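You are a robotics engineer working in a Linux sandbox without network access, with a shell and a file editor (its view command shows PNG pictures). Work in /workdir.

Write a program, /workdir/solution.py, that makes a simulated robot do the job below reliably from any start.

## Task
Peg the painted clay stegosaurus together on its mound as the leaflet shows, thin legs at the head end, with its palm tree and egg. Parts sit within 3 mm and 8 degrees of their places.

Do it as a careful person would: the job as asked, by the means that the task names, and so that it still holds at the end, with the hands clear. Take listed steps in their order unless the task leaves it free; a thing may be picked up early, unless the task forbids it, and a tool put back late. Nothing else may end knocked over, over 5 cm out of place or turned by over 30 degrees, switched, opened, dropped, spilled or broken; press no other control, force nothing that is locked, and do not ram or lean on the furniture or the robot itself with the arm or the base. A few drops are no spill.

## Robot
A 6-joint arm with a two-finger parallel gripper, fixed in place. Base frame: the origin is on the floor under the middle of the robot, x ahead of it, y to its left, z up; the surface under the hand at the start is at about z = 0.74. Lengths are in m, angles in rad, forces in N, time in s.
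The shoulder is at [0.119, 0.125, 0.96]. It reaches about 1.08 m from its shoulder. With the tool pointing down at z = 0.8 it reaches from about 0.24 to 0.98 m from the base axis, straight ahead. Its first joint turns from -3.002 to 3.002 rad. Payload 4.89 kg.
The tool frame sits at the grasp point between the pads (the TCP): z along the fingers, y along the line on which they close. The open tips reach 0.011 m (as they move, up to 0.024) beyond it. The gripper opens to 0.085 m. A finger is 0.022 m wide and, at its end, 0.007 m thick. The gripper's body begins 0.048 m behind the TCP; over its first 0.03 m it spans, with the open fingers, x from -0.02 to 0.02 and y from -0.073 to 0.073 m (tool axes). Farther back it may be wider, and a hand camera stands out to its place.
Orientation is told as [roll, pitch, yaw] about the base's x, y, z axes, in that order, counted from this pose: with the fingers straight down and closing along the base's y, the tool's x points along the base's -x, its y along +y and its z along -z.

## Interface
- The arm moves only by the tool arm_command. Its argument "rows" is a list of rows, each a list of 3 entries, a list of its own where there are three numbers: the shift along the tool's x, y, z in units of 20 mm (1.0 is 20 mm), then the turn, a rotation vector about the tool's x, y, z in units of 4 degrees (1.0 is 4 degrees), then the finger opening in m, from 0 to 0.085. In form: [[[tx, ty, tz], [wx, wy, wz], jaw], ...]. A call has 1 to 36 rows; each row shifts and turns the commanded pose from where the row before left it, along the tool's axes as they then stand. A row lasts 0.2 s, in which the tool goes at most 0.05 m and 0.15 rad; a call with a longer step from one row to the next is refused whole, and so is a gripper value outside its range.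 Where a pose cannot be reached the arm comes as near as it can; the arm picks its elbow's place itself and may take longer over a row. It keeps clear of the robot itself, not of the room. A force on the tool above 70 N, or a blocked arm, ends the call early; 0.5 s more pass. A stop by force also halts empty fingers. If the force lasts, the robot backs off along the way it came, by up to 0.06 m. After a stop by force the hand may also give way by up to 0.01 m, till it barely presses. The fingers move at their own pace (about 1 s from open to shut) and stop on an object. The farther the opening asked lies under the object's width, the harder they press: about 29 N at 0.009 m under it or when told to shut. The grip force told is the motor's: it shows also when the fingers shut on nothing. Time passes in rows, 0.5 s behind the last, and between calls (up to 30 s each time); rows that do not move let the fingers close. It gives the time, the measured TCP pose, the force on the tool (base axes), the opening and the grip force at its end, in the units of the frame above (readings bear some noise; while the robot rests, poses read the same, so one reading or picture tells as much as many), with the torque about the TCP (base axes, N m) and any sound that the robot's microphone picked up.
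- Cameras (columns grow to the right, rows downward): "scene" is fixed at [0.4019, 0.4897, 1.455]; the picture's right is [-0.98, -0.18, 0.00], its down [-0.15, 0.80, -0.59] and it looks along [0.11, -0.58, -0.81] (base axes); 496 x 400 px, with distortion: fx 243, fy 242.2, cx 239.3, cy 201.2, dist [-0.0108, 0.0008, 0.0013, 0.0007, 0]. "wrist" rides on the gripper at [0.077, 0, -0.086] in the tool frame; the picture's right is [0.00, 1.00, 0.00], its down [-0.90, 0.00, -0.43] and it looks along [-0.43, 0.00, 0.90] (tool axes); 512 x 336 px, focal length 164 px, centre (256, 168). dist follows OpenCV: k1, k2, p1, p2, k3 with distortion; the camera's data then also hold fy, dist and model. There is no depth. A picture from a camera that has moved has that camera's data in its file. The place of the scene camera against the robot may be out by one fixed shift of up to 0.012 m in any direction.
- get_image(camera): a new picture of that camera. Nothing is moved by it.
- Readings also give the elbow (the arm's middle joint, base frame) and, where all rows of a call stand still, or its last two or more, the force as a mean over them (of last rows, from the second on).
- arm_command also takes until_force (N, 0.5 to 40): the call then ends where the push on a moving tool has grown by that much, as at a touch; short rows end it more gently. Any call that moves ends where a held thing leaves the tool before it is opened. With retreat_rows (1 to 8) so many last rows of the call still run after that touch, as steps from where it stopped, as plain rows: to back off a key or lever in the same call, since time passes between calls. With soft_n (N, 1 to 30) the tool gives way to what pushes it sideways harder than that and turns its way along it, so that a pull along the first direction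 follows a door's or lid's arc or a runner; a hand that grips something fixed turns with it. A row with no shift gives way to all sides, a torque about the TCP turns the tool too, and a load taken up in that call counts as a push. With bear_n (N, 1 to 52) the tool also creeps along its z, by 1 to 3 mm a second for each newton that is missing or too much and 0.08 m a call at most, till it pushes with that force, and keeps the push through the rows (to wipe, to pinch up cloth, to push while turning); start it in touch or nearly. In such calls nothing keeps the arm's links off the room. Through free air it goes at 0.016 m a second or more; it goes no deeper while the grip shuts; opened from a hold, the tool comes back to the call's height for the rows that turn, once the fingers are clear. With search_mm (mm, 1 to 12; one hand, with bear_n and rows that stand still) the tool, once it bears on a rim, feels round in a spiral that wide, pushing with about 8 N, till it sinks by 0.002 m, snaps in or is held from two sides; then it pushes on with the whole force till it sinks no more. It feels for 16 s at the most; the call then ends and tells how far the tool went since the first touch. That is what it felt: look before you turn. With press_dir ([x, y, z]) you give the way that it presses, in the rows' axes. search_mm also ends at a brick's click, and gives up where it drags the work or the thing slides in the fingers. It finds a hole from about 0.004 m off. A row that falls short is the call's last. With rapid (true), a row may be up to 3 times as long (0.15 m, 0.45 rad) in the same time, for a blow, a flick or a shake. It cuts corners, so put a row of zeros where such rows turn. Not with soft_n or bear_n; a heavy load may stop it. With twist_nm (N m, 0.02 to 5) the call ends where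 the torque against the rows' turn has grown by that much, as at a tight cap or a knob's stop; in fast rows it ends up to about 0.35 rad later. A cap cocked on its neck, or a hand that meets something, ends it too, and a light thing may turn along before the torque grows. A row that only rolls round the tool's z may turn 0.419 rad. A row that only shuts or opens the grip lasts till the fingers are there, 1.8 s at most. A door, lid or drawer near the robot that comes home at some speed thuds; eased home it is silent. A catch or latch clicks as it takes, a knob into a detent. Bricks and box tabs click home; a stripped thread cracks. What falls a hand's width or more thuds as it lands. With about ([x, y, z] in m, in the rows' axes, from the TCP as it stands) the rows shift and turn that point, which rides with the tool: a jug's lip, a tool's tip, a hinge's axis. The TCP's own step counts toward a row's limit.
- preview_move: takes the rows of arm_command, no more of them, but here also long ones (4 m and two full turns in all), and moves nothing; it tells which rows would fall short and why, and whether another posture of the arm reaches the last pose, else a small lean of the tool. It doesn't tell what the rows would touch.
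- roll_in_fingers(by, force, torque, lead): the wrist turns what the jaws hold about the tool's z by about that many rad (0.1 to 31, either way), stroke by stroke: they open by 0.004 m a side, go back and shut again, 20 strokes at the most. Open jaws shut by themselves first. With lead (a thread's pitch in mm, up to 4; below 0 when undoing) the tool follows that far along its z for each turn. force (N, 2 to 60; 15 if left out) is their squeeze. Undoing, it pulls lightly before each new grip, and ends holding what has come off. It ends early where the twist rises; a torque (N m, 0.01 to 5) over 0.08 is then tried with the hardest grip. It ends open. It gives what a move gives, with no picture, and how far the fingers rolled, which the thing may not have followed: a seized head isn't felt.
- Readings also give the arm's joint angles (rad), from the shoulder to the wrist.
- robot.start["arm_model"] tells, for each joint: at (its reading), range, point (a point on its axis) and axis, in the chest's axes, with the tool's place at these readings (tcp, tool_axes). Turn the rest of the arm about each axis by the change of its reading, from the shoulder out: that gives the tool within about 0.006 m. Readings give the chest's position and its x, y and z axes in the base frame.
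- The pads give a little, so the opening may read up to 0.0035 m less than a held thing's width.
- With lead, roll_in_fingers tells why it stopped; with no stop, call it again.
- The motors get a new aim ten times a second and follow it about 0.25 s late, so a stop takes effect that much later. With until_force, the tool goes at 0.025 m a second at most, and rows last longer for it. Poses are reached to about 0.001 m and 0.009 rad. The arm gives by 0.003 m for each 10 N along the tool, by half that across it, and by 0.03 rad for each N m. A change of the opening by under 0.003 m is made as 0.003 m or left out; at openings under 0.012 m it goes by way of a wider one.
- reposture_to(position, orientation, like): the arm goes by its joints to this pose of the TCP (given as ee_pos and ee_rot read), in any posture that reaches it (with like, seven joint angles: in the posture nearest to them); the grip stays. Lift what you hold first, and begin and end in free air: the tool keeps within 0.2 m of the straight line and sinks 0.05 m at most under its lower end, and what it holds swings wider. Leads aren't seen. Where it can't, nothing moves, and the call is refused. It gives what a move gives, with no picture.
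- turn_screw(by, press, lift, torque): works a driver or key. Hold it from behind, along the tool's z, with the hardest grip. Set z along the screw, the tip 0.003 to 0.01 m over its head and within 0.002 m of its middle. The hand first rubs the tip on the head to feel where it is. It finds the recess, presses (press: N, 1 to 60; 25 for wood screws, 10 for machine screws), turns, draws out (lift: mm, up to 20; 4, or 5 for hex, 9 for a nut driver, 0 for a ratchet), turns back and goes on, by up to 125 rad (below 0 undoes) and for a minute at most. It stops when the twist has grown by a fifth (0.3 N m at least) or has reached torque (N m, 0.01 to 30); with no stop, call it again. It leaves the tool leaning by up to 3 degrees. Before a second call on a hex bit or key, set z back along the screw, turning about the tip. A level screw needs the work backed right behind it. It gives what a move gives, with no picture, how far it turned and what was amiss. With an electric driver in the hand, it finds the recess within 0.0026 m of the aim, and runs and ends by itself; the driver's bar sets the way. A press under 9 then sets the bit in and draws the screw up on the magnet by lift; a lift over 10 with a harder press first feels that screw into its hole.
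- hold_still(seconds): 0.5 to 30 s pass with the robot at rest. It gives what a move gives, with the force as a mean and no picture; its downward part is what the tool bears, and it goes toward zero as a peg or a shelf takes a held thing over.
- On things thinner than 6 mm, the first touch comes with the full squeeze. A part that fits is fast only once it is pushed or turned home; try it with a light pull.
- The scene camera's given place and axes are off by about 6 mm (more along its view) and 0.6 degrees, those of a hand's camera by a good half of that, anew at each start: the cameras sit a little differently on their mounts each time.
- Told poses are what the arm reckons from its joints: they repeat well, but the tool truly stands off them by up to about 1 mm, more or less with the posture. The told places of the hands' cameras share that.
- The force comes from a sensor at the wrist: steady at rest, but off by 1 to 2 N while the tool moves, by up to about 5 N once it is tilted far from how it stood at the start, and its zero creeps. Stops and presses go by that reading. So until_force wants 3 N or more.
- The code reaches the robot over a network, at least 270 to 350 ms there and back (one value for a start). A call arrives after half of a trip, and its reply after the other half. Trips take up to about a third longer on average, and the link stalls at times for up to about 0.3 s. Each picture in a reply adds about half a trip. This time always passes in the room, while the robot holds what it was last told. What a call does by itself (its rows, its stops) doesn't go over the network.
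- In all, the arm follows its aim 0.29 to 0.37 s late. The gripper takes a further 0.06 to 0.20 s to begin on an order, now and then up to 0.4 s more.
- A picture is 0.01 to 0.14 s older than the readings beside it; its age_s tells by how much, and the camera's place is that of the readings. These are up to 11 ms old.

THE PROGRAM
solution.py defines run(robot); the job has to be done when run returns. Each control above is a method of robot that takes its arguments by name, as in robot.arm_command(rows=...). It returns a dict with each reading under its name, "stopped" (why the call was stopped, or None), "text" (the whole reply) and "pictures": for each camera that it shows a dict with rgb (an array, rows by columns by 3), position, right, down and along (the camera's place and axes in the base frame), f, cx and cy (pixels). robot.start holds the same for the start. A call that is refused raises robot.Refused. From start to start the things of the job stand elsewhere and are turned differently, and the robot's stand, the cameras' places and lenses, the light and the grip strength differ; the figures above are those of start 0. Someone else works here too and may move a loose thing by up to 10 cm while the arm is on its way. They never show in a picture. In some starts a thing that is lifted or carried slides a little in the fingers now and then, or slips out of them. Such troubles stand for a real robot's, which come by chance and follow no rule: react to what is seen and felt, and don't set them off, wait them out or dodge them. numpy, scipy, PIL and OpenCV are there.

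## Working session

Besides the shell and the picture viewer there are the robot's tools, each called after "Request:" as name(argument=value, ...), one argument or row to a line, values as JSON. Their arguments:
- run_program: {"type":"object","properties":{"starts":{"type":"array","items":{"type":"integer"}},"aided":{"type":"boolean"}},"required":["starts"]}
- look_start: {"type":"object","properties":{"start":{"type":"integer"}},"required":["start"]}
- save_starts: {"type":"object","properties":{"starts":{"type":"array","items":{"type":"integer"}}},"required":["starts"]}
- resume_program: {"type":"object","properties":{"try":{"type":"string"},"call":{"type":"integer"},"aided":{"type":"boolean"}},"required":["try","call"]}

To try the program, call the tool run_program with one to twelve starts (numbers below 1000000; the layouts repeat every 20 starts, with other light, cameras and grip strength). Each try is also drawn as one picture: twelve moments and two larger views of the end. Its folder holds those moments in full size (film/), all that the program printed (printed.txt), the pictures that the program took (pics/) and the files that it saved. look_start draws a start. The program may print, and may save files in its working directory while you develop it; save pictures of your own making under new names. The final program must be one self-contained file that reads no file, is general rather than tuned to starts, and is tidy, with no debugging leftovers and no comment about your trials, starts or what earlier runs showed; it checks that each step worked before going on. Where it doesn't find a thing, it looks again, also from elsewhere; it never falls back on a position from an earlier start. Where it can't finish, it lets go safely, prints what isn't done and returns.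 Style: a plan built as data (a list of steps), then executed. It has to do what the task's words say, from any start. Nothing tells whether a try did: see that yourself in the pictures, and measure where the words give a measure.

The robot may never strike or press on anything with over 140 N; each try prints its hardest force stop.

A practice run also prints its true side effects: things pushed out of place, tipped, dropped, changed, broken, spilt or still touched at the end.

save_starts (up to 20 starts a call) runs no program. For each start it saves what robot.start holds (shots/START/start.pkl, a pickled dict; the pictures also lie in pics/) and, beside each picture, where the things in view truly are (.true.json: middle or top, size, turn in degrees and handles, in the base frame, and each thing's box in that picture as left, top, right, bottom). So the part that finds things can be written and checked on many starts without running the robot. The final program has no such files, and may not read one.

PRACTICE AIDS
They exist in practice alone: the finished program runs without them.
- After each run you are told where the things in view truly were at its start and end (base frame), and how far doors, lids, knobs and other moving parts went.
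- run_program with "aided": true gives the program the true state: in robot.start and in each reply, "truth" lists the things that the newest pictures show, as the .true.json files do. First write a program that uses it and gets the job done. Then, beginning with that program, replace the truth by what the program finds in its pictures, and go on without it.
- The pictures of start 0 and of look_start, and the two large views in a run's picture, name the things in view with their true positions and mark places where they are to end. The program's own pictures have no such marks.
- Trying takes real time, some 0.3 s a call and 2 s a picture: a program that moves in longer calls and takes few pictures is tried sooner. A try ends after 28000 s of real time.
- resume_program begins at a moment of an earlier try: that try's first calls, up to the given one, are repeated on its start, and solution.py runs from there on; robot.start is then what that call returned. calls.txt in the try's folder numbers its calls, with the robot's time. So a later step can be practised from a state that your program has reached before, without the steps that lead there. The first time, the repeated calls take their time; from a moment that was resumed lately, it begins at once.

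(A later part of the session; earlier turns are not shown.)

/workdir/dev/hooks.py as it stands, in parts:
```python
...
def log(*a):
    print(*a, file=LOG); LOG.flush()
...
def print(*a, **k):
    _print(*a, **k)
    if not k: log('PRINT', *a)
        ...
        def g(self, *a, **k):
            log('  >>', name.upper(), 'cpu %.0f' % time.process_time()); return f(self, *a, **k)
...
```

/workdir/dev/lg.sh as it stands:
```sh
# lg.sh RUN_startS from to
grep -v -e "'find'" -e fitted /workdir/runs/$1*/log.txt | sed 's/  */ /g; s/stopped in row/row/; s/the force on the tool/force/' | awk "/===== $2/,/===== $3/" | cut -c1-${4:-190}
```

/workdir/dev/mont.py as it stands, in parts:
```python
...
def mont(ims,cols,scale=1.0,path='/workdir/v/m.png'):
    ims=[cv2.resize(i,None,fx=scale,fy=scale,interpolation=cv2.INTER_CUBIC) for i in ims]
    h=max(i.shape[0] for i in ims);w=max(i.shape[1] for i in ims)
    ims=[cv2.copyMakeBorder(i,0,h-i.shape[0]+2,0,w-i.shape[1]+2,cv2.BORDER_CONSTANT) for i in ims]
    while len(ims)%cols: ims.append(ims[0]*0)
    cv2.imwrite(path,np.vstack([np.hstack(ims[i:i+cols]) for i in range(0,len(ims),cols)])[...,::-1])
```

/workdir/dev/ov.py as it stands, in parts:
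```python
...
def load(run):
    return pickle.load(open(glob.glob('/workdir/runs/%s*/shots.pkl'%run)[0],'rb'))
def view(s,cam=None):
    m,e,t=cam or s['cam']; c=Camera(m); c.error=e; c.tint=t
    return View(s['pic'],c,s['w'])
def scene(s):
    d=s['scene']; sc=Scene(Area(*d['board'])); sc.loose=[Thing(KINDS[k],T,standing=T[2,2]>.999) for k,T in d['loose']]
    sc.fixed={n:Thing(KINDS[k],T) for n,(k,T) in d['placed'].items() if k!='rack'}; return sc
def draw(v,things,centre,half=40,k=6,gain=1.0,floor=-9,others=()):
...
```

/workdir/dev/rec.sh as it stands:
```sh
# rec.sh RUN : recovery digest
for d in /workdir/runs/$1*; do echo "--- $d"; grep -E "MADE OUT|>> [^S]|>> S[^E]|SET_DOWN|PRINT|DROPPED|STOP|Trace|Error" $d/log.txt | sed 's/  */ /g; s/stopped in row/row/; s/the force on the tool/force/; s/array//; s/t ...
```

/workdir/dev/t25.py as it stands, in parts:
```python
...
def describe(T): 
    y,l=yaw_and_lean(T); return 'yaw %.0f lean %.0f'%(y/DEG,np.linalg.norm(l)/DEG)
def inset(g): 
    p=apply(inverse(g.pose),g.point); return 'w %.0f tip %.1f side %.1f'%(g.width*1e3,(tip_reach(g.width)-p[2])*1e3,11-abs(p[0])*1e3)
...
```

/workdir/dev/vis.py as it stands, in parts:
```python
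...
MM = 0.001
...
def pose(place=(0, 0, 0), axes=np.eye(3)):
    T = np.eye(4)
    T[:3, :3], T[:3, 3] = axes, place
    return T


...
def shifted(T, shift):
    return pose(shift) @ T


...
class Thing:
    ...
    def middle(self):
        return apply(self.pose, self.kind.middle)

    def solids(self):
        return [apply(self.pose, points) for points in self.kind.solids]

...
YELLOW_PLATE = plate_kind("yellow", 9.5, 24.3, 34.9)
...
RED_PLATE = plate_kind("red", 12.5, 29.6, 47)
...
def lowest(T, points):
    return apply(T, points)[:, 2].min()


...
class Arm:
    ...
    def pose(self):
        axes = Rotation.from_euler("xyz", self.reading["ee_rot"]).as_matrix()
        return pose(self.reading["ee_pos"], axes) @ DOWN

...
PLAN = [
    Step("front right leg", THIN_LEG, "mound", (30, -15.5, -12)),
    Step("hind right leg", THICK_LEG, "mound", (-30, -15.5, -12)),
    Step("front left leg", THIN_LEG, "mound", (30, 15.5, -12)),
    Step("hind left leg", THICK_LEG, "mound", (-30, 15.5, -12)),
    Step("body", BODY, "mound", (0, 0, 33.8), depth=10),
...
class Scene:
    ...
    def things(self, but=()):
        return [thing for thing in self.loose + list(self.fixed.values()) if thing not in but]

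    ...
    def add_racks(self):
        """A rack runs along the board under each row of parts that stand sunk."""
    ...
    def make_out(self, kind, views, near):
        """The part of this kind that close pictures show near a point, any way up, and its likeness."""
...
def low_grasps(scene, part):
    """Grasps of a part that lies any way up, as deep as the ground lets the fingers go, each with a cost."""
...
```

Request:
run_program(
  starts=[8,10,11,12,13,14,2],
  aided=true,
)

```text
start 8: the program ran to its end; ended at 926 s after 408 calls; force stops 0; side effects: none; picture: runs/021_start8/film.png
truly, at the start (base frame, m): thin green leg middle [0.578, 0.225, 0.782], turned -90.0 degrees; thin green leg middle [0.578, 0.125, 0.782], turned -90.0 degrees; thick green leg middle [0.578, 0.075, 0.782], turned -90.0 degrees; thick green leg middle [0.578, 0.175, 0.782], turned -90.0 degrees; green dinosaur body middle [0.773, 0.365, 0.78], turned -90.0 degrees; green dinosaur head middle [0.588, 0.378, 0.765], turned -90.0 degrees; green dinosaur tail middle [0.678, 0.363, 0.764], turned -90.0 degrees; yellow back plate middle [0.583, -0.065, 0.771], turned -90.0 degrees; orange back plate middle [0.583, -0.185, 0.774], turned -90.0 degrees; red back plate middle [0.643, -0.065, 0.778], turned -90.0 degrees; orange back plate middle [0.583, -0.125, 0.774], turned -90.0 degrees; yellow back plate middle [0.643, -0.125, 0.771], turned -90.0 degrees; cream tail spike middle [0.643, -0.185, 0.774], turned -90.0 degrees; cream tail spike middle [0.578, -0.005, 0.774], turned -90.0 degrees; brown palm trunk middle [0.728, -0.065, 0.814], turned -90.0 degrees; green palm crown middle [0.793, -0.13, 0.765], turned -90.0 degrees
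truly, at the end (base frame, m): thin green leg middle [0.723, 0.15, 0.788], turned -90.0 degrees; thick green leg middle [0.722, 0.089, 0.788], turned -90.0 degrees; green dinosaur body middle [0.739, 0.119, 0.834], turned -90.0 degrees; green dinosaur head middle [0.739, 0.214, 0.821], turned -90.0 degrees; green dinosaur tail middle [0.739, 0.009, 0.82], turned -90.0 degrees; yellow back plate middle [0.738, 0.171, 0.86], turned -90.0 degrees; orange back plate middle [0.739, 0.092, 0.869], turned -90.0 degrees; red back plate middle [0.739, 0.119, 0.875], turned -90.0 degrees; orange back plate middle [0.739, 0.146, 0.869], turned -90.0 degrees; yellow back plate middle [0.739, 0.066, 0.86], turned -90.0 degrees; cream tail spike middle [0.738, -0.031, 0.831], turned -90.0 degrees; cream tail spike middle [0.739, -0.003, 0.832], turned -90.0 degrees; brown palm trunk middle [0.781, 0.038, 0.82], turned -91.0 degrees; green palm crown middle [0.781, 0.038, 0.885], turned 135.0 degrees; blue clay egg middle [0.702, 0.195, 0.778], turned -90.0 degrees; brown clay mound middle [0.738, 0.12, 0.762], turned -90.0 degrees
front right leg: the thin leg slipped out
palm crown: the palm crown was not where it had been seen
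palm crown: the palm crown slipped out
The stegosaurus is complete.

start 10: the program ran to its end; ended at 438 s after 201 calls; force stops 0; side effects: none; picture: runs/021_start10/film.png
truly, at the start (base frame, m): thin green leg middle [0.578, 0.225, 0.782], turned -90.0 degrees; thin green leg middle [0.578, 0.125, 0.782], turned -90.0 degrees; thick green leg middle [0.578, 0.075, 0.782], turned -90.0 degrees; thick green leg middle [0.578, 0.175, 0.782], turned -90.0 degrees; green dinosaur body middle [0.773, 0.365, 0.78], turned -90.0 degrees; green dinosaur head middle [0.588, 0.378, 0.765], turned -90.0 degrees; green dinosaur tail middle [0.678, 0.363, 0.764], turned -90.0 degrees; orange back plate middle [0.583, -0.185, 0.774], turned -90.0 degrees; orange back plate middle [0.583, -0.125, 0.774], turned -90.0 degrees; yellow back plate middle [0.643, -0.125, 0.771], turned -90.0 degrees; cream tail spike middle [0.578, -0.005, 0.774], turned -90.0 degrees; brown palm trunk middle [0.728, -0.065, 0.814], turned -90.0 degrees; green palm crown middle [0.793, -0.13, 0.765], turned -90.0 degrees; blue clay egg middle [0.728, -0.185, 0.772], turned -90.0 degrees
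truly, at the end (base frame, m): thin green leg middle [0.723, 0.151, 0.788], turned -90.0 degrees; thick green leg middle [0.723, 0.091, 0.788], turned -90.0 degrees; green dinosaur body middle [0.738, 0.121, 0.834], turned -90.0 degrees; green dinosaur head middle [0.738, 0.217, 0.821], turned -90.0 degrees; green dinosaur tail middle [0.737, 0.011, 0.82], turned -90.0 degrees; yellow back plate middle [0.738, 0.174, 0.86], turned -92.0 degrees; red back plate middle [0.672, -0.019, 0.755], turned -16.0 degrees; orange back plate middle [0.738, 0.149, 0.869], turned -92.0 degrees; yellow back plate middle [0.643, -0.125, 0.771], turned -90.0 degrees; cream tail spike middle [0.578, -0.005, 0.774], turned -90.0 degrees; brown palm trunk middle [0.728, -0.065, 0.814], turned -90.0 degrees; green palm crown middle [0.793, -0.13, 0.765], turned -90.0 degrees; blue clay egg middle [0.728, -0.185, 0.772], turned -90.0 degrees; figure parts board middle [0.688, 0.12, 0.753], turned -90.0 degrees; brown clay mound middle [0.738, 0.12, 0.762], turned -90.0 degrees; dinosaur leaflet middle [0.985, 0.228, 0.873], turned -81.0 degrees
red plate: the red plate slipped out
Stopped: there is no room for the hand at the red plate.
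Not done: red plate, hind orange plate, hind yellow plate, inner tail spike, outer tail spike, egg, palm trunk, palm crown

start 11: the program ran to its end; ended at 413 s after 191 calls; force stops 0; side effects: none; picture: runs/021_start11/film.png
truly, at the start (base frame, m): thin green leg middle [0.578, 0.225, 0.782], turned -90.0 degrees; thin green leg middle [0.578, 0.125, 0.782], turned -90.0 degrees; thick green leg middle [0.578, 0.075, 0.782], turned -90.0 degrees; thick green leg middle [0.578, 0.175, 0.782], turned -90.0 degrees; green dinosaur body middle [0.773, 0.365, 0.78], turned -90.0 degrees; green dinosaur head middle [0.588, 0.378, 0.765], turned -90.0 degrees; green dinosaur tail middle [0.678, 0.363, 0.764], turned -90.0 degrees; yellow back plate middle [0.583, -0.065, 0.771], turned -90.0 degrees; orange back plate middle [0.583, -0.185, 0.774], turned -90.0 degrees; red back plate middle [0.643, -0.065, 0.778], turned -90.0 degrees; orange back plate middle [0.583, -0.125, 0.774], turned -90.0 degrees; yellow back plate middle [0.643, -0.125, 0.771], turned -90.0 degrees; cream tail spike middle [0.643, -0.185, 0.774], turned -90.0 degrees; cream tail spike middle [0.578, -0.005, 0.774], turned -90.0 degrees; brown palm trunk middle [0.728, -0.065, 0.814], turned -90.0 degrees; green palm crown middle [0.793, -0.13, 0.765], turned -90.0 degrees
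truly, at the end (base frame, m): thin green leg middle [0.723, 0.151, 0.788], turned -90.0 degrees; thick green leg middle [0.722, 0.091, 0.788], turned -105.0 degrees; green dinosaur body middle [0.738, 0.121, 0.834], turned -90.0 degrees; green dinosaur head middle [0.739, 0.217, 0.821], turned -91.0 degrees; green dinosaur tail middle [0.737, 0.011, 0.82], turned -90.0 degrees; yellow back plate middle [0.623, -0.036, 0.755], turned -51.0 degrees; orange back plate middle [0.583, -0.185, 0.774], turned -90.0 degrees; red back plate middle [0.643, -0.065, 0.778], turned -90.0 degrees; orange back plate middle [0.583, -0.125, 0.774], turned -90.0 degrees; yellow back plate middle [0.643, -0.125, 0.771], turned -90.0 degrees; cream tail spike middle [0.643, -0.185, 0.774], turned -90.0 degrees; cream tail spike middle [0.578, -0.005, 0.774], turned -90.0 degrees; brown palm trunk middle [0.728, -0.065, 0.814], turned -90.0 degrees; green palm crown middle [0.793, -0.13, 0.765], turned -90.0 degrees; blue clay egg middle [0.728, -0.185, 0.772], turned -90.0 degrees; figure parts board middle [0.688, 0.12, 0.753], turned -90.0 degrees
hind left leg: the thick leg slipped out
front yellow plate: the yellow plate slipped out
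Stopped: there is no room for the hand at the front yellow plate.
Not done: front yellow plate, front orange plate, red plate, hind orange plate, hind yellow plate, inner tail spike, outer tail spike, egg, palm trunk, palm crown

start 12: the program ran to its end; ended at 914 s after 409 calls; force stops 0; side effects: none; picture: runs/021_start12/film.png
truly, at the start (base frame, m): thin green leg middle [0.578, 0.225, 0.782], turned -90.0 degrees; thin green leg middle [0.578, 0.125, 0.782], turned -90.0 degrees; thick green leg middle [0.578, 0.075, 0.782], turned -90.0 degrees; thick green leg middle [0.578, 0.175, 0.782], turned -90.0 degrees; green dinosaur body middle [0.773, 0.365, 0.78], turned -90.0 degrees; green dinosaur head middle [0.588, 0.378, 0.765], turned -90.0 degrees; green dinosaur tail middle [0.678, 0.363, 0.764], turned -90.0 degrees; yellow back plate middle [0.583, -0.065, 0.771], turned -90.0 degrees; orange back plate middle [0.583, -0.185, 0.774], turned -90.0 degrees; red back plate middle [0.643, -0.065, 0.778], turned -90.0 degrees; orange back plate middle [0.583, -0.125, 0.774], turned -90.0 degrees; yellow back plate middle [0.643, -0.125, 0.771], turned -90.0 degrees; cream tail spike middle [0.643, -0.185, 0.774], turned -90.0 degrees; cream tail spike middle [0.578, -0.005, 0.774], turned -90.0 degrees; brown palm trunk middle [0.728, -0.065, 0.814], turned -90.0 degrees; green palm crown middle [0.793, -0.13, 0.765], turned -90.0 degrees
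truly, at the end (base frame, m): thin green leg middle [0.723, 0.15, 0.788], turned -90.0 degrees; thick green leg middle [0.722, 0.09, 0.788], turned -89.0 degrees; green dinosaur body middle [0.738, 0.121, 0.834], turned -90.0 degrees; green dinosaur head middle [0.739, 0.216, 0.821], turned -92.0 degrees; green dinosaur tail middle [0.737, 0.01, 0.819], turned -90.0 degrees; yellow back plate middle [0.737, 0.172, 0.86], turned -91.0 degrees; orange back plate middle [0.738, 0.093, 0.869], turned -90.0 degrees; red back plate middle [0.738, 0.12, 0.875], turned -90.0 degrees; orange back plate middle [0.737, 0.148, 0.869], turned -90.0 degrees; yellow back plate middle [0.738, 0.068, 0.86], turned -90.0 degrees; cream tail spike middle [0.737, -0.029, 0.831], turned -90.0 degrees; cream tail spike middle [0.738, -0.001, 0.832], turned -46.0 degrees; brown palm trunk middle [0.781, 0.038, 0.82], turned -90.0 degrees; green palm crown middle [0.78, 0.037, 0.885], turned -90.0 degrees; blue clay egg middle [0.702, 0.195, 0.778], turned -90.0 degrees; brown clay mound middle [0.738, 0.12, 0.762], turned -90.0 degrees
inner tail spike: the tail spike slipped out
The stegosaurus is complete.

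start 13: the program ran to its end; ended at 1029 s after 454 calls; force stops 0; side effects: none; picture: runs/021_start13/film.png
truly, at the start (base frame, m): thin green leg middle [0.578, 0.225, 0.782], turned -90.0 degrees; thin green leg middle [0.578, 0.125, 0.782], turned -90.0 degrees; thick green leg middle [0.578, 0.075, 0.782], turned -90.0 degrees; thick green leg middle [0.578, 0.175, 0.782], turned -90.0 degrees; green dinosaur body middle [0.773, 0.365, 0.78], turned -90.0 degrees; green dinosaur head middle [0.588, 0.378, 0.765], turned -90.0 degrees; green dinosaur tail middle [0.678, 0.363, 0.764], turned -90.0 degrees; yellow back plate middle [0.583, -0.065, 0.771], turned -90.0 degrees; orange back plate middle [0.583, -0.185, 0.774], turned -90.0 degrees; red back plate middle [0.643, -0.065, 0.778], turned -90.0 degrees; orange back plate middle [0.583, -0.125, 0.774], turned -90.0 degrees; yellow back plate middle [0.643, -0.125, 0.771], turned -90.0 degrees; cream tail spike middle [0.643, -0.185, 0.774], turned -90.0 degrees; cream tail spike middle [0.578, -0.005, 0.774], turned -90.0 degrees; brown palm trunk middle [0.728, -0.065, 0.814], turned -90.0 degrees; green palm crown middle [0.793, -0.13, 0.765], turned -90.0 degrees
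truly, at the end (base frame, m): thin green leg middle [0.723, 0.151, 0.788], turned -90.0 degrees; thick green leg middle [0.722, 0.091, 0.788], turned -90.0 degrees; green dinosaur body middle [0.738, 0.121, 0.834], turned -90.0 degrees; green dinosaur head middle [0.738, 0.217, 0.821], turned -91.0 degrees; green dinosaur tail middle [0.736, 0.011, 0.819], turned -92.0 degrees; yellow back plate middle [0.738, 0.173, 0.86], turned -91.0 degrees; orange back plate middle [0.737, 0.095, 0.869], turned -90.0 degrees; red back plate middle [0.738, 0.121, 0.875], turned -90.0 degrees; orange back plate middle [0.738, 0.148, 0.869], turned -90.0 degrees; yellow back plate middle [0.737, 0.069, 0.86], turned -90.0 degrees; cream tail spike middle [0.734, -0.028, 0.831], turned -90.0 degrees; cream tail spike middle [0.735, 0.0, 0.832], turned -90.0 degrees; brown palm trunk middle [0.781, 0.038, 0.82], turned -90.0 degrees; green palm crown middle [0.781, 0.038, 0.885], turned -90.0 degrees; blue clay egg middle [0.702, 0.196, 0.778], turned 52.0 degrees; brown clay mound middle [0.738, 0.12, 0.762], turned -90.0 degrees
hind right leg: the thick leg slipped out
egg: the egg slipped out
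The stegosaurus is complete.

start 14: the program ran to its end; ended at 787 s after 369 calls; force stops 0; side effects: none; picture: runs/021_start14/film.png
truly, at the start (base frame, m): thin green leg middle [0.578, 0.225, 0.782], turned -90.0 degrees; thin green leg middle [0.578, 0.125, 0.782], turned -90.0 degrees; thick green leg middle [0.578, 0.075, 0.782], turned -90.0 degrees; thick green leg middle [0.578, 0.175, 0.782], turned -90.0 degrees; green dinosaur body middle [0.773, 0.365, 0.78], turned -90.0 degrees; green dinosaur head middle [0.588, 0.378, 0.765], turned -90.0 degrees; green dinosaur tail middle [0.678, 0.363, 0.764], turned -90.0 degrees; yellow back plate middle [0.583, -0.065, 0.771], turned -90.0 degrees; orange back plate middle [0.583, -0.185, 0.774], turned -90.0 degrees; red back plate middle [0.643, -0.065, 0.778], turned -90.0 degrees; orange back plate middle [0.583, -0.125, 0.774], turned -90.0 degrees; yellow back plate middle [0.643, -0.125, 0.771], turned -90.0 degrees; cream tail spike middle [0.578, -0.005, 0.774], turned -90.0 degrees; brown palm trunk middle [0.728, -0.065, 0.814], turned -90.0 degrees; green palm crown middle [0.793, -0.13, 0.765], turned -90.0 degrees; blue clay egg middle [0.728, -0.185, 0.772], turned -90.0 degrees
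truly, at the end (base frame, m): thin green leg middle [0.704, 0.145, 0.788], turned -92.0 degrees; thick green leg middle [0.732, 0.083, 0.788], turned -93.0 degrees; thick green leg middle [0.701, 0.085, 0.788], turned -92.0 degrees; green dinosaur body middle [0.719, 0.115, 0.834], turned -93.0 degrees; green dinosaur head middle [0.723, 0.21, 0.821], turned -93.0 degrees; green dinosaur tail middle [0.714, 0.005, 0.819], turned -92.0 degrees; yellow back plate middle [0.721, 0.167, 0.86], turned -92.0 degrees; orange back plate middle [0.718, 0.088, 0.869], turned -93.0 degrees; red back plate middle [0.719, 0.115, 0.875], turned -93.0 degrees; orange back plate middle [0.72, 0.141, 0.869], turned -92.0 degrees; yellow back plate middle [0.717, 0.063, 0.86], turned -93.0 degrees; cream tail spike middle [0.714, -0.035, 0.831], turned -93.0 degrees; cream tail spike middle [0.714, -0.007, 0.832], turned -93.0 degrees; brown palm trunk middle [0.848, 0.015, 0.754], turned -91.0 degrees; green palm crown middle [0.761, -0.139, 0.765], turned -93.0 degrees; blue clay egg middle [0.685, 0.19, 0.778], turned -93.0 degrees
palm trunk: the palm trunk slipped out
palm trunk: the palm trunk did not stay
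Stopped: there is no room for the hand at the palm trunk.
Not done: palm trunk, palm crown

start 2: the program ran to its end; ended at 887 s after 385 calls; force stops 0; side effects: none; picture: runs/021_start2/film.png
truly, at the start (base frame, m): thin green leg middle [0.578, 0.225, 0.782], turned -90.0 degrees; thin green leg middle [0.578, 0.125, 0.782], turned -90.0 degrees; thick green leg middle [0.578, 0.075, 0.782], turned -90.0 degrees; thick green leg middle [0.578, 0.175, 0.782], turned -90.0 degrees; green dinosaur body middle [0.773, 0.365, 0.78], turned -90.0 degrees; green dinosaur head middle [0.588, 0.378, 0.765], turned -90.0 degrees; green dinosaur tail middle [0.678, 0.363, 0.764], turned -90.0 degrees; yellow back plate middle [0.583, -0.065, 0.771], turned -90.0 degrees; orange back plate middle [0.583, -0.185, 0.774], turned -90.0 degrees; red back plate middle [0.643, -0.065, 0.778], turned -90.0 degrees; orange back plate middle [0.583, -0.125, 0.774], turned -90.0 degrees; yellow back plate middle [0.643, -0.125, 0.771], turned -90.0 degrees; cream tail spike middle [0.643, -0.185, 0.774], turned -90.0 degrees; cream tail spike middle [0.578, -0.005, 0.774], turned -90.0 degrees; brown palm trunk middle [0.728, -0.065, 0.814], turned -90.0 degrees; green palm crown middle [0.793, -0.13, 0.765], turned -90.0 degrees
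truly, at the end (base frame, m): thin green leg middle [0.723, 0.151, 0.788], turned -90.0 degrees; thick green leg middle [0.723, 0.091, 0.788], turned -90.0 degrees; green dinosaur body middle [0.738, 0.121, 0.834], turned -90.0 degrees; green dinosaur head middle [0.738, 0.217, 0.821], turned -90.0 degrees; green dinosaur tail middle [0.739, 0.011, 0.82], turned -90.0 degrees; yellow back plate middle [0.738, 0.173, 0.86], turned -90.0 degrees; orange back plate middle [0.738, 0.094, 0.869], turned -90.0 degrees; red back plate middle [0.739, 0.122, 0.875], turned -89.0 degrees; orange back plate middle [0.738, 0.148, 0.869], turned -89.0 degrees; yellow back plate middle [0.738, 0.069, 0.86], turned -92.0 degrees; cream tail spike middle [0.74, -0.028, 0.831], turned -90.0 degrees; cream tail spike middle [0.739, 0.0, 0.832], turned -89.0 degrees; brown palm trunk middle [0.781, 0.038, 0.82], turned -90.0 degrees; green palm crown middle [0.781, 0.037, 0.885], turned -91.0 degrees; blue clay egg middle [0.702, 0.195, 0.778], turned -90.0 degrees; brown clay mound middle [0.738, 0.12, 0.762], turned -90.0 degrees
head: the head slipped out
The stegosaurus is complete.
```

```bash
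cd /workdir; bash dev/rec.sh 021 150 | grep -v "score 0.00"; cat dev/fin.py | head -30; cd dev; python fin.py 021 2>&1 | tail -12 | cut -c1-250
```

```text
--- /workdir/runs/021_start10
DROPPED red plate
 MADE OUT red plate  score 0.93 (([673., -19., 758.]), 'roll 90', '', 'plate err [-1. 0. -3.1] yaw -16.0 (163.6) tilt 90 (90.0)') cpu 3
PRINT Stopped: there is no room for the hand at the red plate.
--- /workdir/runs/021_start11
DROPPED hind left leg
 MADE OUT thick leg  score 0.93 (([578., 175., 783.]), 'roll -0', 'standing', 'leg err [ 0.3 -0. -0.5] yaw -105.0 (-0.0) tilt 0 (0.0)') cpu 3
DROPPED front yellow plate
 MADE OUT yellow plate  score 0.89 (([622., -36., 759.]), 'roll 90', '', 'plate err [ 0.5 0.1 -4. ] yaw -51.0 (127.7) tilt 90 (90.0)') cpu 4
PRINT Stopped: there is no room for the hand at the front yellow plate.
--- /workdir/runs/021_start12
DROPPED inner tail spike
 MADE OUT tail spike  score 0.91 (([642., 8., 758.]), 'roll 179', '', 'spike err [ 0.5 0. -0.1] yaw -52.0 (35.5) tilt 93 (90.0)') cpu 4
 >> SET_DOWN cpu 59
 MADE OUT tail spike  score 0.92 (([618., 365., 758.]), 'roll -1', '', 'spike err [ 0.8 -0.1 -0.1] yaw -44.0 (-137.0) tilt 93 (90.0)') cpu 3
 MADE OUT tail spike  score 0.86 (([576., -6., 774.]), 'roll -8', '', 'spike err [ 0.9 -0.5 0.4] yaw -20.0 (159.4) tilt 8 (9.1)') cpu 3
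 MADE OUT tail spike  score 0.90 (([577., -5., 775.]), 'roll -0', 'standing', 'spike err [ 0.9 -0.5 -0.7] yaw -46.0 (-0.0) tilt 0 (0.0)') cpu 4
PRINT The stegosaurus is complete.
--- /workdir/runs/021_start13
DROPPED hind right leg
 MADE OUT thick leg  score 0.89 (([581., 128., 779.]), 'roll -180', '', 'leg err [-0.3 0.5 -0.5] yaw 6.0 (-93.8) tilt 91 (90.0)') cpu 3
 MADE OUT thick leg  score 0.97 (([578., 126., 782.]), 'roll -0', 'standing', 'leg err [ 0.2 -0.6 -0.5] yaw -145.0 (-0.0) tilt 0 (0.0)') cpu 4
DROPPED egg
 MADE OUT egg  score 0.86 (([ 693., -135., 762.]), 'roll -4', '', '') cpu 2
 >> SET_DOWN cpu 121
 MADE OUT egg  score 0.65 (([585., 329., 762.]), 'roll 162', '', 'egg err [ 0.3 -0.3 -1.2] yaw 94.0 (113.2) tilt 87 (90.0)') cpu 2
 >> SET_DOWN cpu 185
 MADE OUT egg  score 0.66 (([586., 327., 764.]), 'roll 0', '', 'egg err [ 0.5 0.4 -2.6] yaw 86.0 (-176.5) tilt 87 (69.4)') cpu 1
 MADE OUT egg  score 0.86 (([ 728., -184., 773.]), 'roll -0', 'standing', 'egg err [-0.4 -0.1 -1.3] yaw 52.0 (-0.0) tilt 0 (0.0)') cpu 2
PRINT The stegosaurus is complete.
--- /workdir/runs/021_start14
DROPPED palm trunk
 MADE OUT palm trunk  score 0.88 (([700., -70., 815.]), 'roll -0', 'standing', 'trunk err [-0.8 -0.8 -0.8] yaw -106.0 (0.0) tilt 0 (0.0)') cpu 5
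PRINT palm trunk: the palm trunk did not stay
 MADE OUT palm trunk  score 0.74 (([849., 15., 754.]), 'roll 180', '', 'trunk err [-0.8 -0.2 -0.1] yaw -91.0 (137.3) tilt 98 (98.3)') cpu 4
PRINT Stopped: there is no room for the hand at the palm trunk.
--- /workdir/runs/021_start2
DROPPED head
 MADE OUT head  score 0.90 (([632., 327., 764.]), 'roll 162', '', 'head err [ 0.6 -0.3 -1.4] yaw -94.0 (85.5) tilt 153 (162.2)') cpu 8
 >> SWEEP cpu 26
 MADE OUT head  score 1.00 (([623., 328., 765.]), 'roll 112', '', 'head err [ 0.7 0.5 -1.5] yaw -96.0 (84.4) tilt 111 (112.0)') cpu 8
 >> SWEEP cpu 34
 MADE OUT head  score 0.91 (([628., 326., 765.]), 'roll 149', '', 'head err [-0.1 0.4 -1.8] yaw -100.0 (80.2) tilt 148 (149.2)') cpu 7
 >> SWEEP cpu 42
 MADE OUT head  score 0.85 (([614., 329., 767.]), 'roll 80', '', 'head err [-0.6 0.4 -1.3] yaw -106.0 (74.1) tilt 84 (80.2)') cpu 8
 >> SWEEP cpu 50
 MADE OUT head  score 0.97 (([589., 335., 765.]), 'roll -23', '', 'head err [ 0.9 0. -0. ] yaw -108.0 (73.0) tilt 0 (23.0)') cpu 8
 >> SET_DOWN cpu 60
 MADE OUT head  score 0.97 (([766., 329., 766.]), 'roll -0', 'standing', 'head err [ 0.4 0.1 -0.5] yaw -89.0 (91.4) tilt 0 (0.0)') cpu 7
PRINT The stegosaurus is complete.
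--- /workdir/runs/021_start8
DROPPED front right leg
 MADE OUT thin leg  score 0.81 (([630., 127., 762.]), 'roll 180', '', 'leg err [ 0.3 0.3 -0.4] yaw -76.0 (-164.5) tilt 91 (90.0)') cpu 3
 MADE OUT thin leg  score 0.84 (([579., 125., 782.]), 'roll 0', 'standing', 'leg err [-0.6 0.1 -0.4] yaw -40.0 (-0.0) tilt 0 (0.0)') cpu 3
PRINT palm crown: the palm crown was not where it had been seen
 MADE OUT palm crown  score 0.96 (([ 805., -102., 766.]), 'roll 5', '', 'crown err [-0.4 0.2 -1. ] yaw -90.0 (134.8) tilt 0 (4.7)') cpu 15
 >> SET_DOWN cpu 68
 MADE OUT palm crown  score 0.96 (([614., 324., 765.]), 'roll 0', 'standing', 'crown err [-0.2 0.6 -0.4] yaw 135.0 (-0.0) tilt 0 (0.0)') cpu 14
DROPPED palm crown
 MADE OUT palm crown  score 0.94 (([614., 342., 765.]), 'roll -0', 'standing', 'crown err [ 0.1 0.1 -0.4] yaw 136.0 (0.7) tilt 0 (0.0)') cpu 16
PRINT The stegosaurus is complete.
import pickle,glob,sys,numpy as np
# last known truth of placed things per run
for f in sorted(sum([glob.glob('/workdir/runs/%s*/shots.pkl'%a) for a in sys.argv[1:]],[])):
    S=pickle.load(open(f,'rb')); last=None
    for s in S:
        if s['truth'] and len([t for t in s['truth'] if 'spike' in t['name'] and t['centre'][2]>.81])>0 and s['step'] in('palm crown','palm trunk','egg'): last=s['truth']
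    if not last: print(f); continue
    g=lambda k:sorted([t for t in last if k in t['name'] and t['centre'][2]>.8],key=lambda t:-t['centre'][1])
    fm=lambda t:'%d,%d,%d t%d'%(*[round(c*1e3) for c in t['centre']],t['tilt'])
    print(f.split('/')[-2][4:],'B',[fm(t)+' y%s'%t['yaw'] for t in g('body')],'T',[fm(t)+' y%s'%t['yaw'] for t in g('dinosaur tail')],'S',[fm(t) for t in g('spike')],'P',[t['tilt'] for t in g('plate')])
/workdir/runs/021_start10/shots.pkl
/workdir/runs/021_start11/shots.pkl
start12 B ['738,121,834 t0 y-90.0'] T ['737,10,819 t2 y-90.0'] S ['738,-1,832 t3', '737,-29,831 t4'] P [0, 0, 0, 0, 0]
start13 B ['738,121,834 t0 y-90.0'] T ['736,11,819 t2 y-92.0'] S ['735,0,832 t4', '734,-28,831 t3'] P [0, 0, 0, 0, 0]
start14 B ['719,115,834 t0 y-93.0'] T ['714,5,819 t2 y-92.0'] S ['714,-7,832 t4', '714,-35,831 t8'] P [0, 0, 0, 0, 0]
start2 B ['738,121,834 t0 y-90.0'] T ['739,11,820 t2 y-90.0'] S ['739,0,832 t4', '740,-28,831 t6'] P [0, 0, 0, 0, 0]
start8 B ['739,119,834 t0 y-90.0'] T ['739,9,820 t2 y-90.0'] S ['739,-3,832 t3', '738,-31,831 t5'] P [0, 0, 0, 0, 0]
```

```bash
cd /workdir; bash dev/lg.sh 021_start14 "palm trunk" "xxx" 165 | head -40; python - <<'E'
import pickle
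S=pickle.load(open('/workdir/runs/021_start14/shots.pkl','rb')); last=None
for i,s in enumerate(S):
    m=[(t['centre'],t['yaw']) for t in s['truth'] or [] if 'mound' in t['name']]
    if m and m!=last: print(i,s['time'],s['step'],m); last=m
E
```

```text
===== palm trunk cpu 28.8
 way ('[ 0. 0. 106.] rv[0. 0. 0.]', 'w 15', 'spin -90')
 566.3 close_on/travel [729.1 -64.5 910.6] yaw -0 lean [0. 0.] e [-0.1 -0.3 -0.5] F [-0.8 1.2 -0.3] w 31.2 
 566.3 look 76 TRUTH brown palm trunk [0.728, -0.065, 0.814] yaw -90.0 tilt 0
 fit ['remeasure', 'measure'] palm trunk v [76] sup 0.86 n 58 err 0.47 d [ 0.29 -0.13 0.02] [0. 0. 0.] at [729.5 -64.3 814.7] hd 0.0
 fit ['remeasure', 'measure'] palm trunk v [2, 8, 1, 76] sup 0.91 n 322 err 0.36 d [ 0.02 -0.08 0.07] [ 0. -0. 0.] at [729.3 -64.2 814.7] hd 0.0
 571.2 go_down/feel [729.2 -64.1 860.7] yaw -0 lean [0. 0.] e [-0.1 0.1 0.5] F [-0.3 0.5 0.3] w 31.2 
 571.2 look 77 TRUTH brown palm trunk [0.728, -0.065, 0.814] yaw -90.0 tilt 0
 fit ['remeasure', 'measure'] palm trunk v [77] sup 1.00 n 98 err 0.20 d [0.16 0.09 0.02] [-0. 0. 0.] at [729.4 -64.1 814.7] hd 0.0
 fit ['remeasure', 'measure'] palm trunk v [2, 8, 1, 76, 77] sup 0.93 n 422 err 0.31 d [-0.02 0.03 0.1 ] [ 0. -0. 0.] at [729.3 -64.2 814.8] hd 0.0
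 573.6 close_on/grip [729.2 -64. 860.7] yaw 0 lean [ 0.1 -0. ] e [-0.1 0.2 0.5] F [ 0. 0.8 -0.2] w 15.1 
 575.8 attempt/peg [728.8 -64.1 875.8] yaw 0 lean [0. 0.] e [-0.5 0.1 -0.4] F [-0.8 0.6 -1.2] w 15.1 
 578.1 attempt/peg [728.7 -64. 936.2] yaw 0 lean [0. 0.] e [-0.6 0.2 -0. ] F [-0.7 0.6 -1.2] w 15.1 
 579.7 peg/grip [728.8 -64. 936.1] yaw 0 lean [0. 0.] e [-0.5 0.2 -0.1] F [-0.6 0.3 -0.7] w 35.5 
 581.7 attempt/peg [729.1 -64.3 986.2] yaw 0 lean [0. 0.] e [-0.2 -0.1 -0. ] F [-0.3 0.6 -1.1] w 35.5 
 583.4 peg/grip [729. -64.3 986.1] yaw 0 lean [0. 0.] e [-0.3 -0.1 -0.1] F [ 0. 0.6 -0.8] w 5.3 
DROPPED palm trunk
 587.2 peg/travel [781.9 38.8 892.9] yaw 0 lean [ 0.1 -0. ] e [-0.2 -0.4 0.4] F [-0.3 1.1 -0.6] w 5.3 
PRINT palm trunk: the palm trunk slipped out
 >> SEEK cpu 30
 591.2 look_at/travel [783.9 35.3 935.7] yaw -60 lean [ 0. -10.] e [ 0.1 -0.2 0.6] F [-1.1 0.2 0.4] w 85.2 
 591.2 look 78 TRUTH brown palm trunk [0.728, -0.065, 0.814] yaw -91.0 tilt 0
 594.9 look_at/travel [785.4 38.7 935.3] yaw 0 lean [ -0.2 -10.1] e [-0.3 -0.1 0.2] F [0.4 1.7 0.1] w 85.2 
 594.9 look 79 TRUTH brown palm trunk [0.728, -0.065, 0.814] yaw -91.0 tilt 0
 598.6 look_at/travel [783.7 41.9 935.7] yaw 60 lean [-0.2 -9.9] e [-0.1 -0.2 0.6] F [ 0.8 1.2 -0.8] w 85.2 
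 598.6 look 80 TRUTH brown palm trunk [0.728, -0.065, 0.814] yaw -91.0 tilt 0
 605.1 look_at/travel [ 737.3 -117.2 865.6] yaw -60 lean [ -0.1 -10. ] e [0.2 0. 0.7] F [-0.8 1.1 0.3] w 85.2 
 605.1 look 81 TRUTH brown palm trunk [0.728, -0.065, 0.814] yaw -91.0 tilt 0
 608.8 look_at/travel [ 741.2 -110.9 865.6] yaw 0 lean [ -0.3 -10.2] e [0.5 0. 0.7] F [0.2 1.7 0.1] w 85.2 
 608.8 look 82 TRUTH brown palm trunk [0.725, -0.065, 0.815] yaw -91.0 tilt 3
 612.5 look_at/travel [ 739. -101.5 866.2] yaw 59 lean [ -0.3 -10.4] e [1.9 3.2 1.3] F [ 7.6 10.6 -0.2] w 85.2 
 612.5 look 83 TRUTH brown palm trunk [0.691, -0.078, 0.815] yaw -107.0 tilt 12
 MADE OUT palm trunk near [ 733. -111. 762.] score 0.00 None cpu 0
 618.3 look_at/travel [730.9 -72.1 865.7] yaw -60 lean [ 0.2 -10. ] e [ 0.2 -0. 0.8] F [0.2 1.2 0.7] w 85.2 
 618.3 look 84 TRUTH brown palm trunk [0.699, -0.071, 0.814] yaw -106.0 tilt 0
 622.2 look_at/travel [730.8 -65.6 884.9] yaw 0 lean [ -0.2 -10.2] e [-0. 0.2 0.3] F [-0.4 1.9 0.1] w 85.2 
 622.2 look 85 TRUTH brown palm trunk [0.699, -0.071, 0.814] yaw -106.0 tilt 0
 626.5 look_at/travel [730.8 -59.4 865.4] yaw 60 lean [ 0. -10.1] e [0.1 0.1 0.5] F [0.6 1.1 0.4] w 85.2 
 626.5 look 86 TRUTH brown palm trunk [0.699, -0.071, 0.814] yaw -106.0 tilt 0
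 MADE OUT palm trunk near [727. -66. 762.] score 0.88 (array([700., -70., 815.]), 'roll -0', 'standing', 'trunk true-believed [-0.8 -0.8 -0.8] yaw -106.0 (0.0) tilt 
4 16.0  [([0.738, 0.12, 0.762], -90.0)]
```

```bash
cd /workdir/runs; python - <<'E'
import glob,re,collections,numpy as np
D=collections.defaultdict(list)
for f in sorted(glob.glob('01[1235]*/log.txt')+glob.glob('02*/log.txt')):
    step=None
    for l in open(f):
        if l.startswith('====='): step=l[6:].split(' cpu')[0].strip()
        m=re.search(r"fit \['(_?sight)', 'measure_host'\] (\S+ ?\S*) .*sup ([\d.]+) n (\d+)",l)
        if m: D[step].append((float(m.group(3)),int(m.group(4)),f[:11]))
for k,v in D.items():
    v.sort(); print('%-20s'%k,len(v),'med %.2f n%d'%(np.median([a[0] for a in v]),np.median([a[1] for a in v])),v[:3])
E
```

```text
front right leg      30 med 1.00 n106 [(0.99, 105, '021_start11'), (1.0, 12, '021_start8/'), (1.0, 12, '021_start8/')]
hind right leg       35 med 1.00 n89 [(0.0, 0, '021_start13'), (0.0, 0, '021_start13'), (0.0, 0, '021_start13')]
front left leg       26 med 1.00 n66 [(1.0, 61, '013_start28'), (1.0, 61, '021_start12'), (1.0, 62, '015_start37')]
hind left leg        27 med 1.00 n48 [(0.92, 50, '021_start8/'), (0.94, 51, '020_start7/'), (0.96, 49, '013_start23')]
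body                 29 med 1.00 n41 [(0.93, 42, '013_start23'), (0.95, 39, '020_start6/'), (0.95, 41, '013_start28')]
head                 25 med 0.75 n147 [(0.55, 133, '013_start24'), (0.57, 115, '021_start14'), (0.58, 119, '013_start25')]
tail                 88 med 0.74 n149 [(0.15, 146, '015_start35'), (0.16, 148, '015_start35'), (0.17, 160, '015_start35')]
front yellow plate   22 med 0.95 n141 [(0.91, 137, '013_start25'), (0.93, 141, '013_start23'), (0.93, 142, '021_start13')]
front orange plate   20 med 0.94 n152 [(0.88, 158, '013_start23'), (0.88, 159, '021_start13'), (0.89, 161, '013_start29')]
red plate            19 med 0.91 n169 [(0.85, 202, '013_start25'), (0.86, 184, '013_start24'), (0.87, 174, '013_start29')]
hind orange plate    20 med 0.94 n219 [(0.84, 251, '013_start24'), (0.85, 247, '013_start25'), (0.85, 248, '021_start14')]
hind yellow plate    20 med 0.95 n261 [(0.85, 293, '013_start25'), (0.85, 308, '013_start24'), (0.92, 256, '013_start32')]
inner tail spike     10 med 0.97 n83 [(0.75, 32, '021_start12'), (0.85, 144, '021_start12'), (0.94, 81, '021_start2/')]
outer tail spike     11 med 0.99 n142 [(0.97, 157, '021_start14'), (0.97, 159, '021_start14'), (0.97, 166, '021_start14')]
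egg                  8 med 1.00 n30 [(0.88, 17, '021_start13'), (0.97, 35, '021_start8/'), (1.0, 29, '021_start12')]
palm trunk           14 med 0.08 n23 [(0.0, 11, '021_start14'), (0.0, 12, '021_start14'), (0.0, 18, '021_start14')]
palm crown           6 med 0.85 n54 [(0.76, 54, '015_start37'), (0.85, 54, '015_start36'), (0.85, 55, '021_start13')]
```

```bash
cd /workdir/dev; export OMP_NUM_THREADS=1; cat > t29.py <<'E'
from t25 import *
ims=[]
for r,k,c in [('021_start10',RED_PLATE,(.672,-.019,.755)),('021_start11',YELLOW_PLATE,(.623,-.036,.755))]:
    S=load(r); s=S[-1]; sc0=scene([x for x in S if x['step']][0]); sc0.add_racks(); sc=scene(s); sc.slots=sc0.slots; sc.fixed.update({n:t for n,t in sc0.fixed.items() if 'rack' in n}); V=[view(x) for x in S[-3:]]
    sco,p=sc.make_out(k,V,np.array(c)); sc.loose.append(p); print(p.middle*1e3,sc.floor)
    ims+=[draw(v,[p],p.middle,half=30,k=5) for v in V]
    p.pose=shifted(p.pose,Z*(sc.floor-lowest(p.pose,k.points)))
    im=np.full((300,300,3),255,np.uint8)
    for t in sorted(sc.things(),key=lambda t:t.middle[2]):
        for q in t.solids():
            uv=(q-p.middle)[:,:2]*[1500,-1500]+150; col=(255,0,0) if t is p else (int(220-(q[:,2].max()-.75)*1500),)*3
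            cv2.fillConvexPoly(im,cv2.convexHull(uv.astype(np.int32)),col)
    ims.append(im); step=[s for s in PLAN if s.kind is k][0]
    for extra in (15,8,5):
        vis.pick_opening=lambda g: g.width+extra*MM
        G=list(low_grasps(sc,p)); print(extra,len(G),[(describe(p.pose@g.pose),inset(g)) for c,g in sorted(G,key=lambda x:x[0])[:2]])
mont(ims,4,1,'/workdir/v/a.png')
E
python t29.py
```

```text
[672.99 -19.03 758.08] 0.7510246074920514
15 0 []
8 0 []
5 0 []
[622.45 -36.11 759.01] 0.7526223686241373
15 0 []
8 0 []
5 0 []
```

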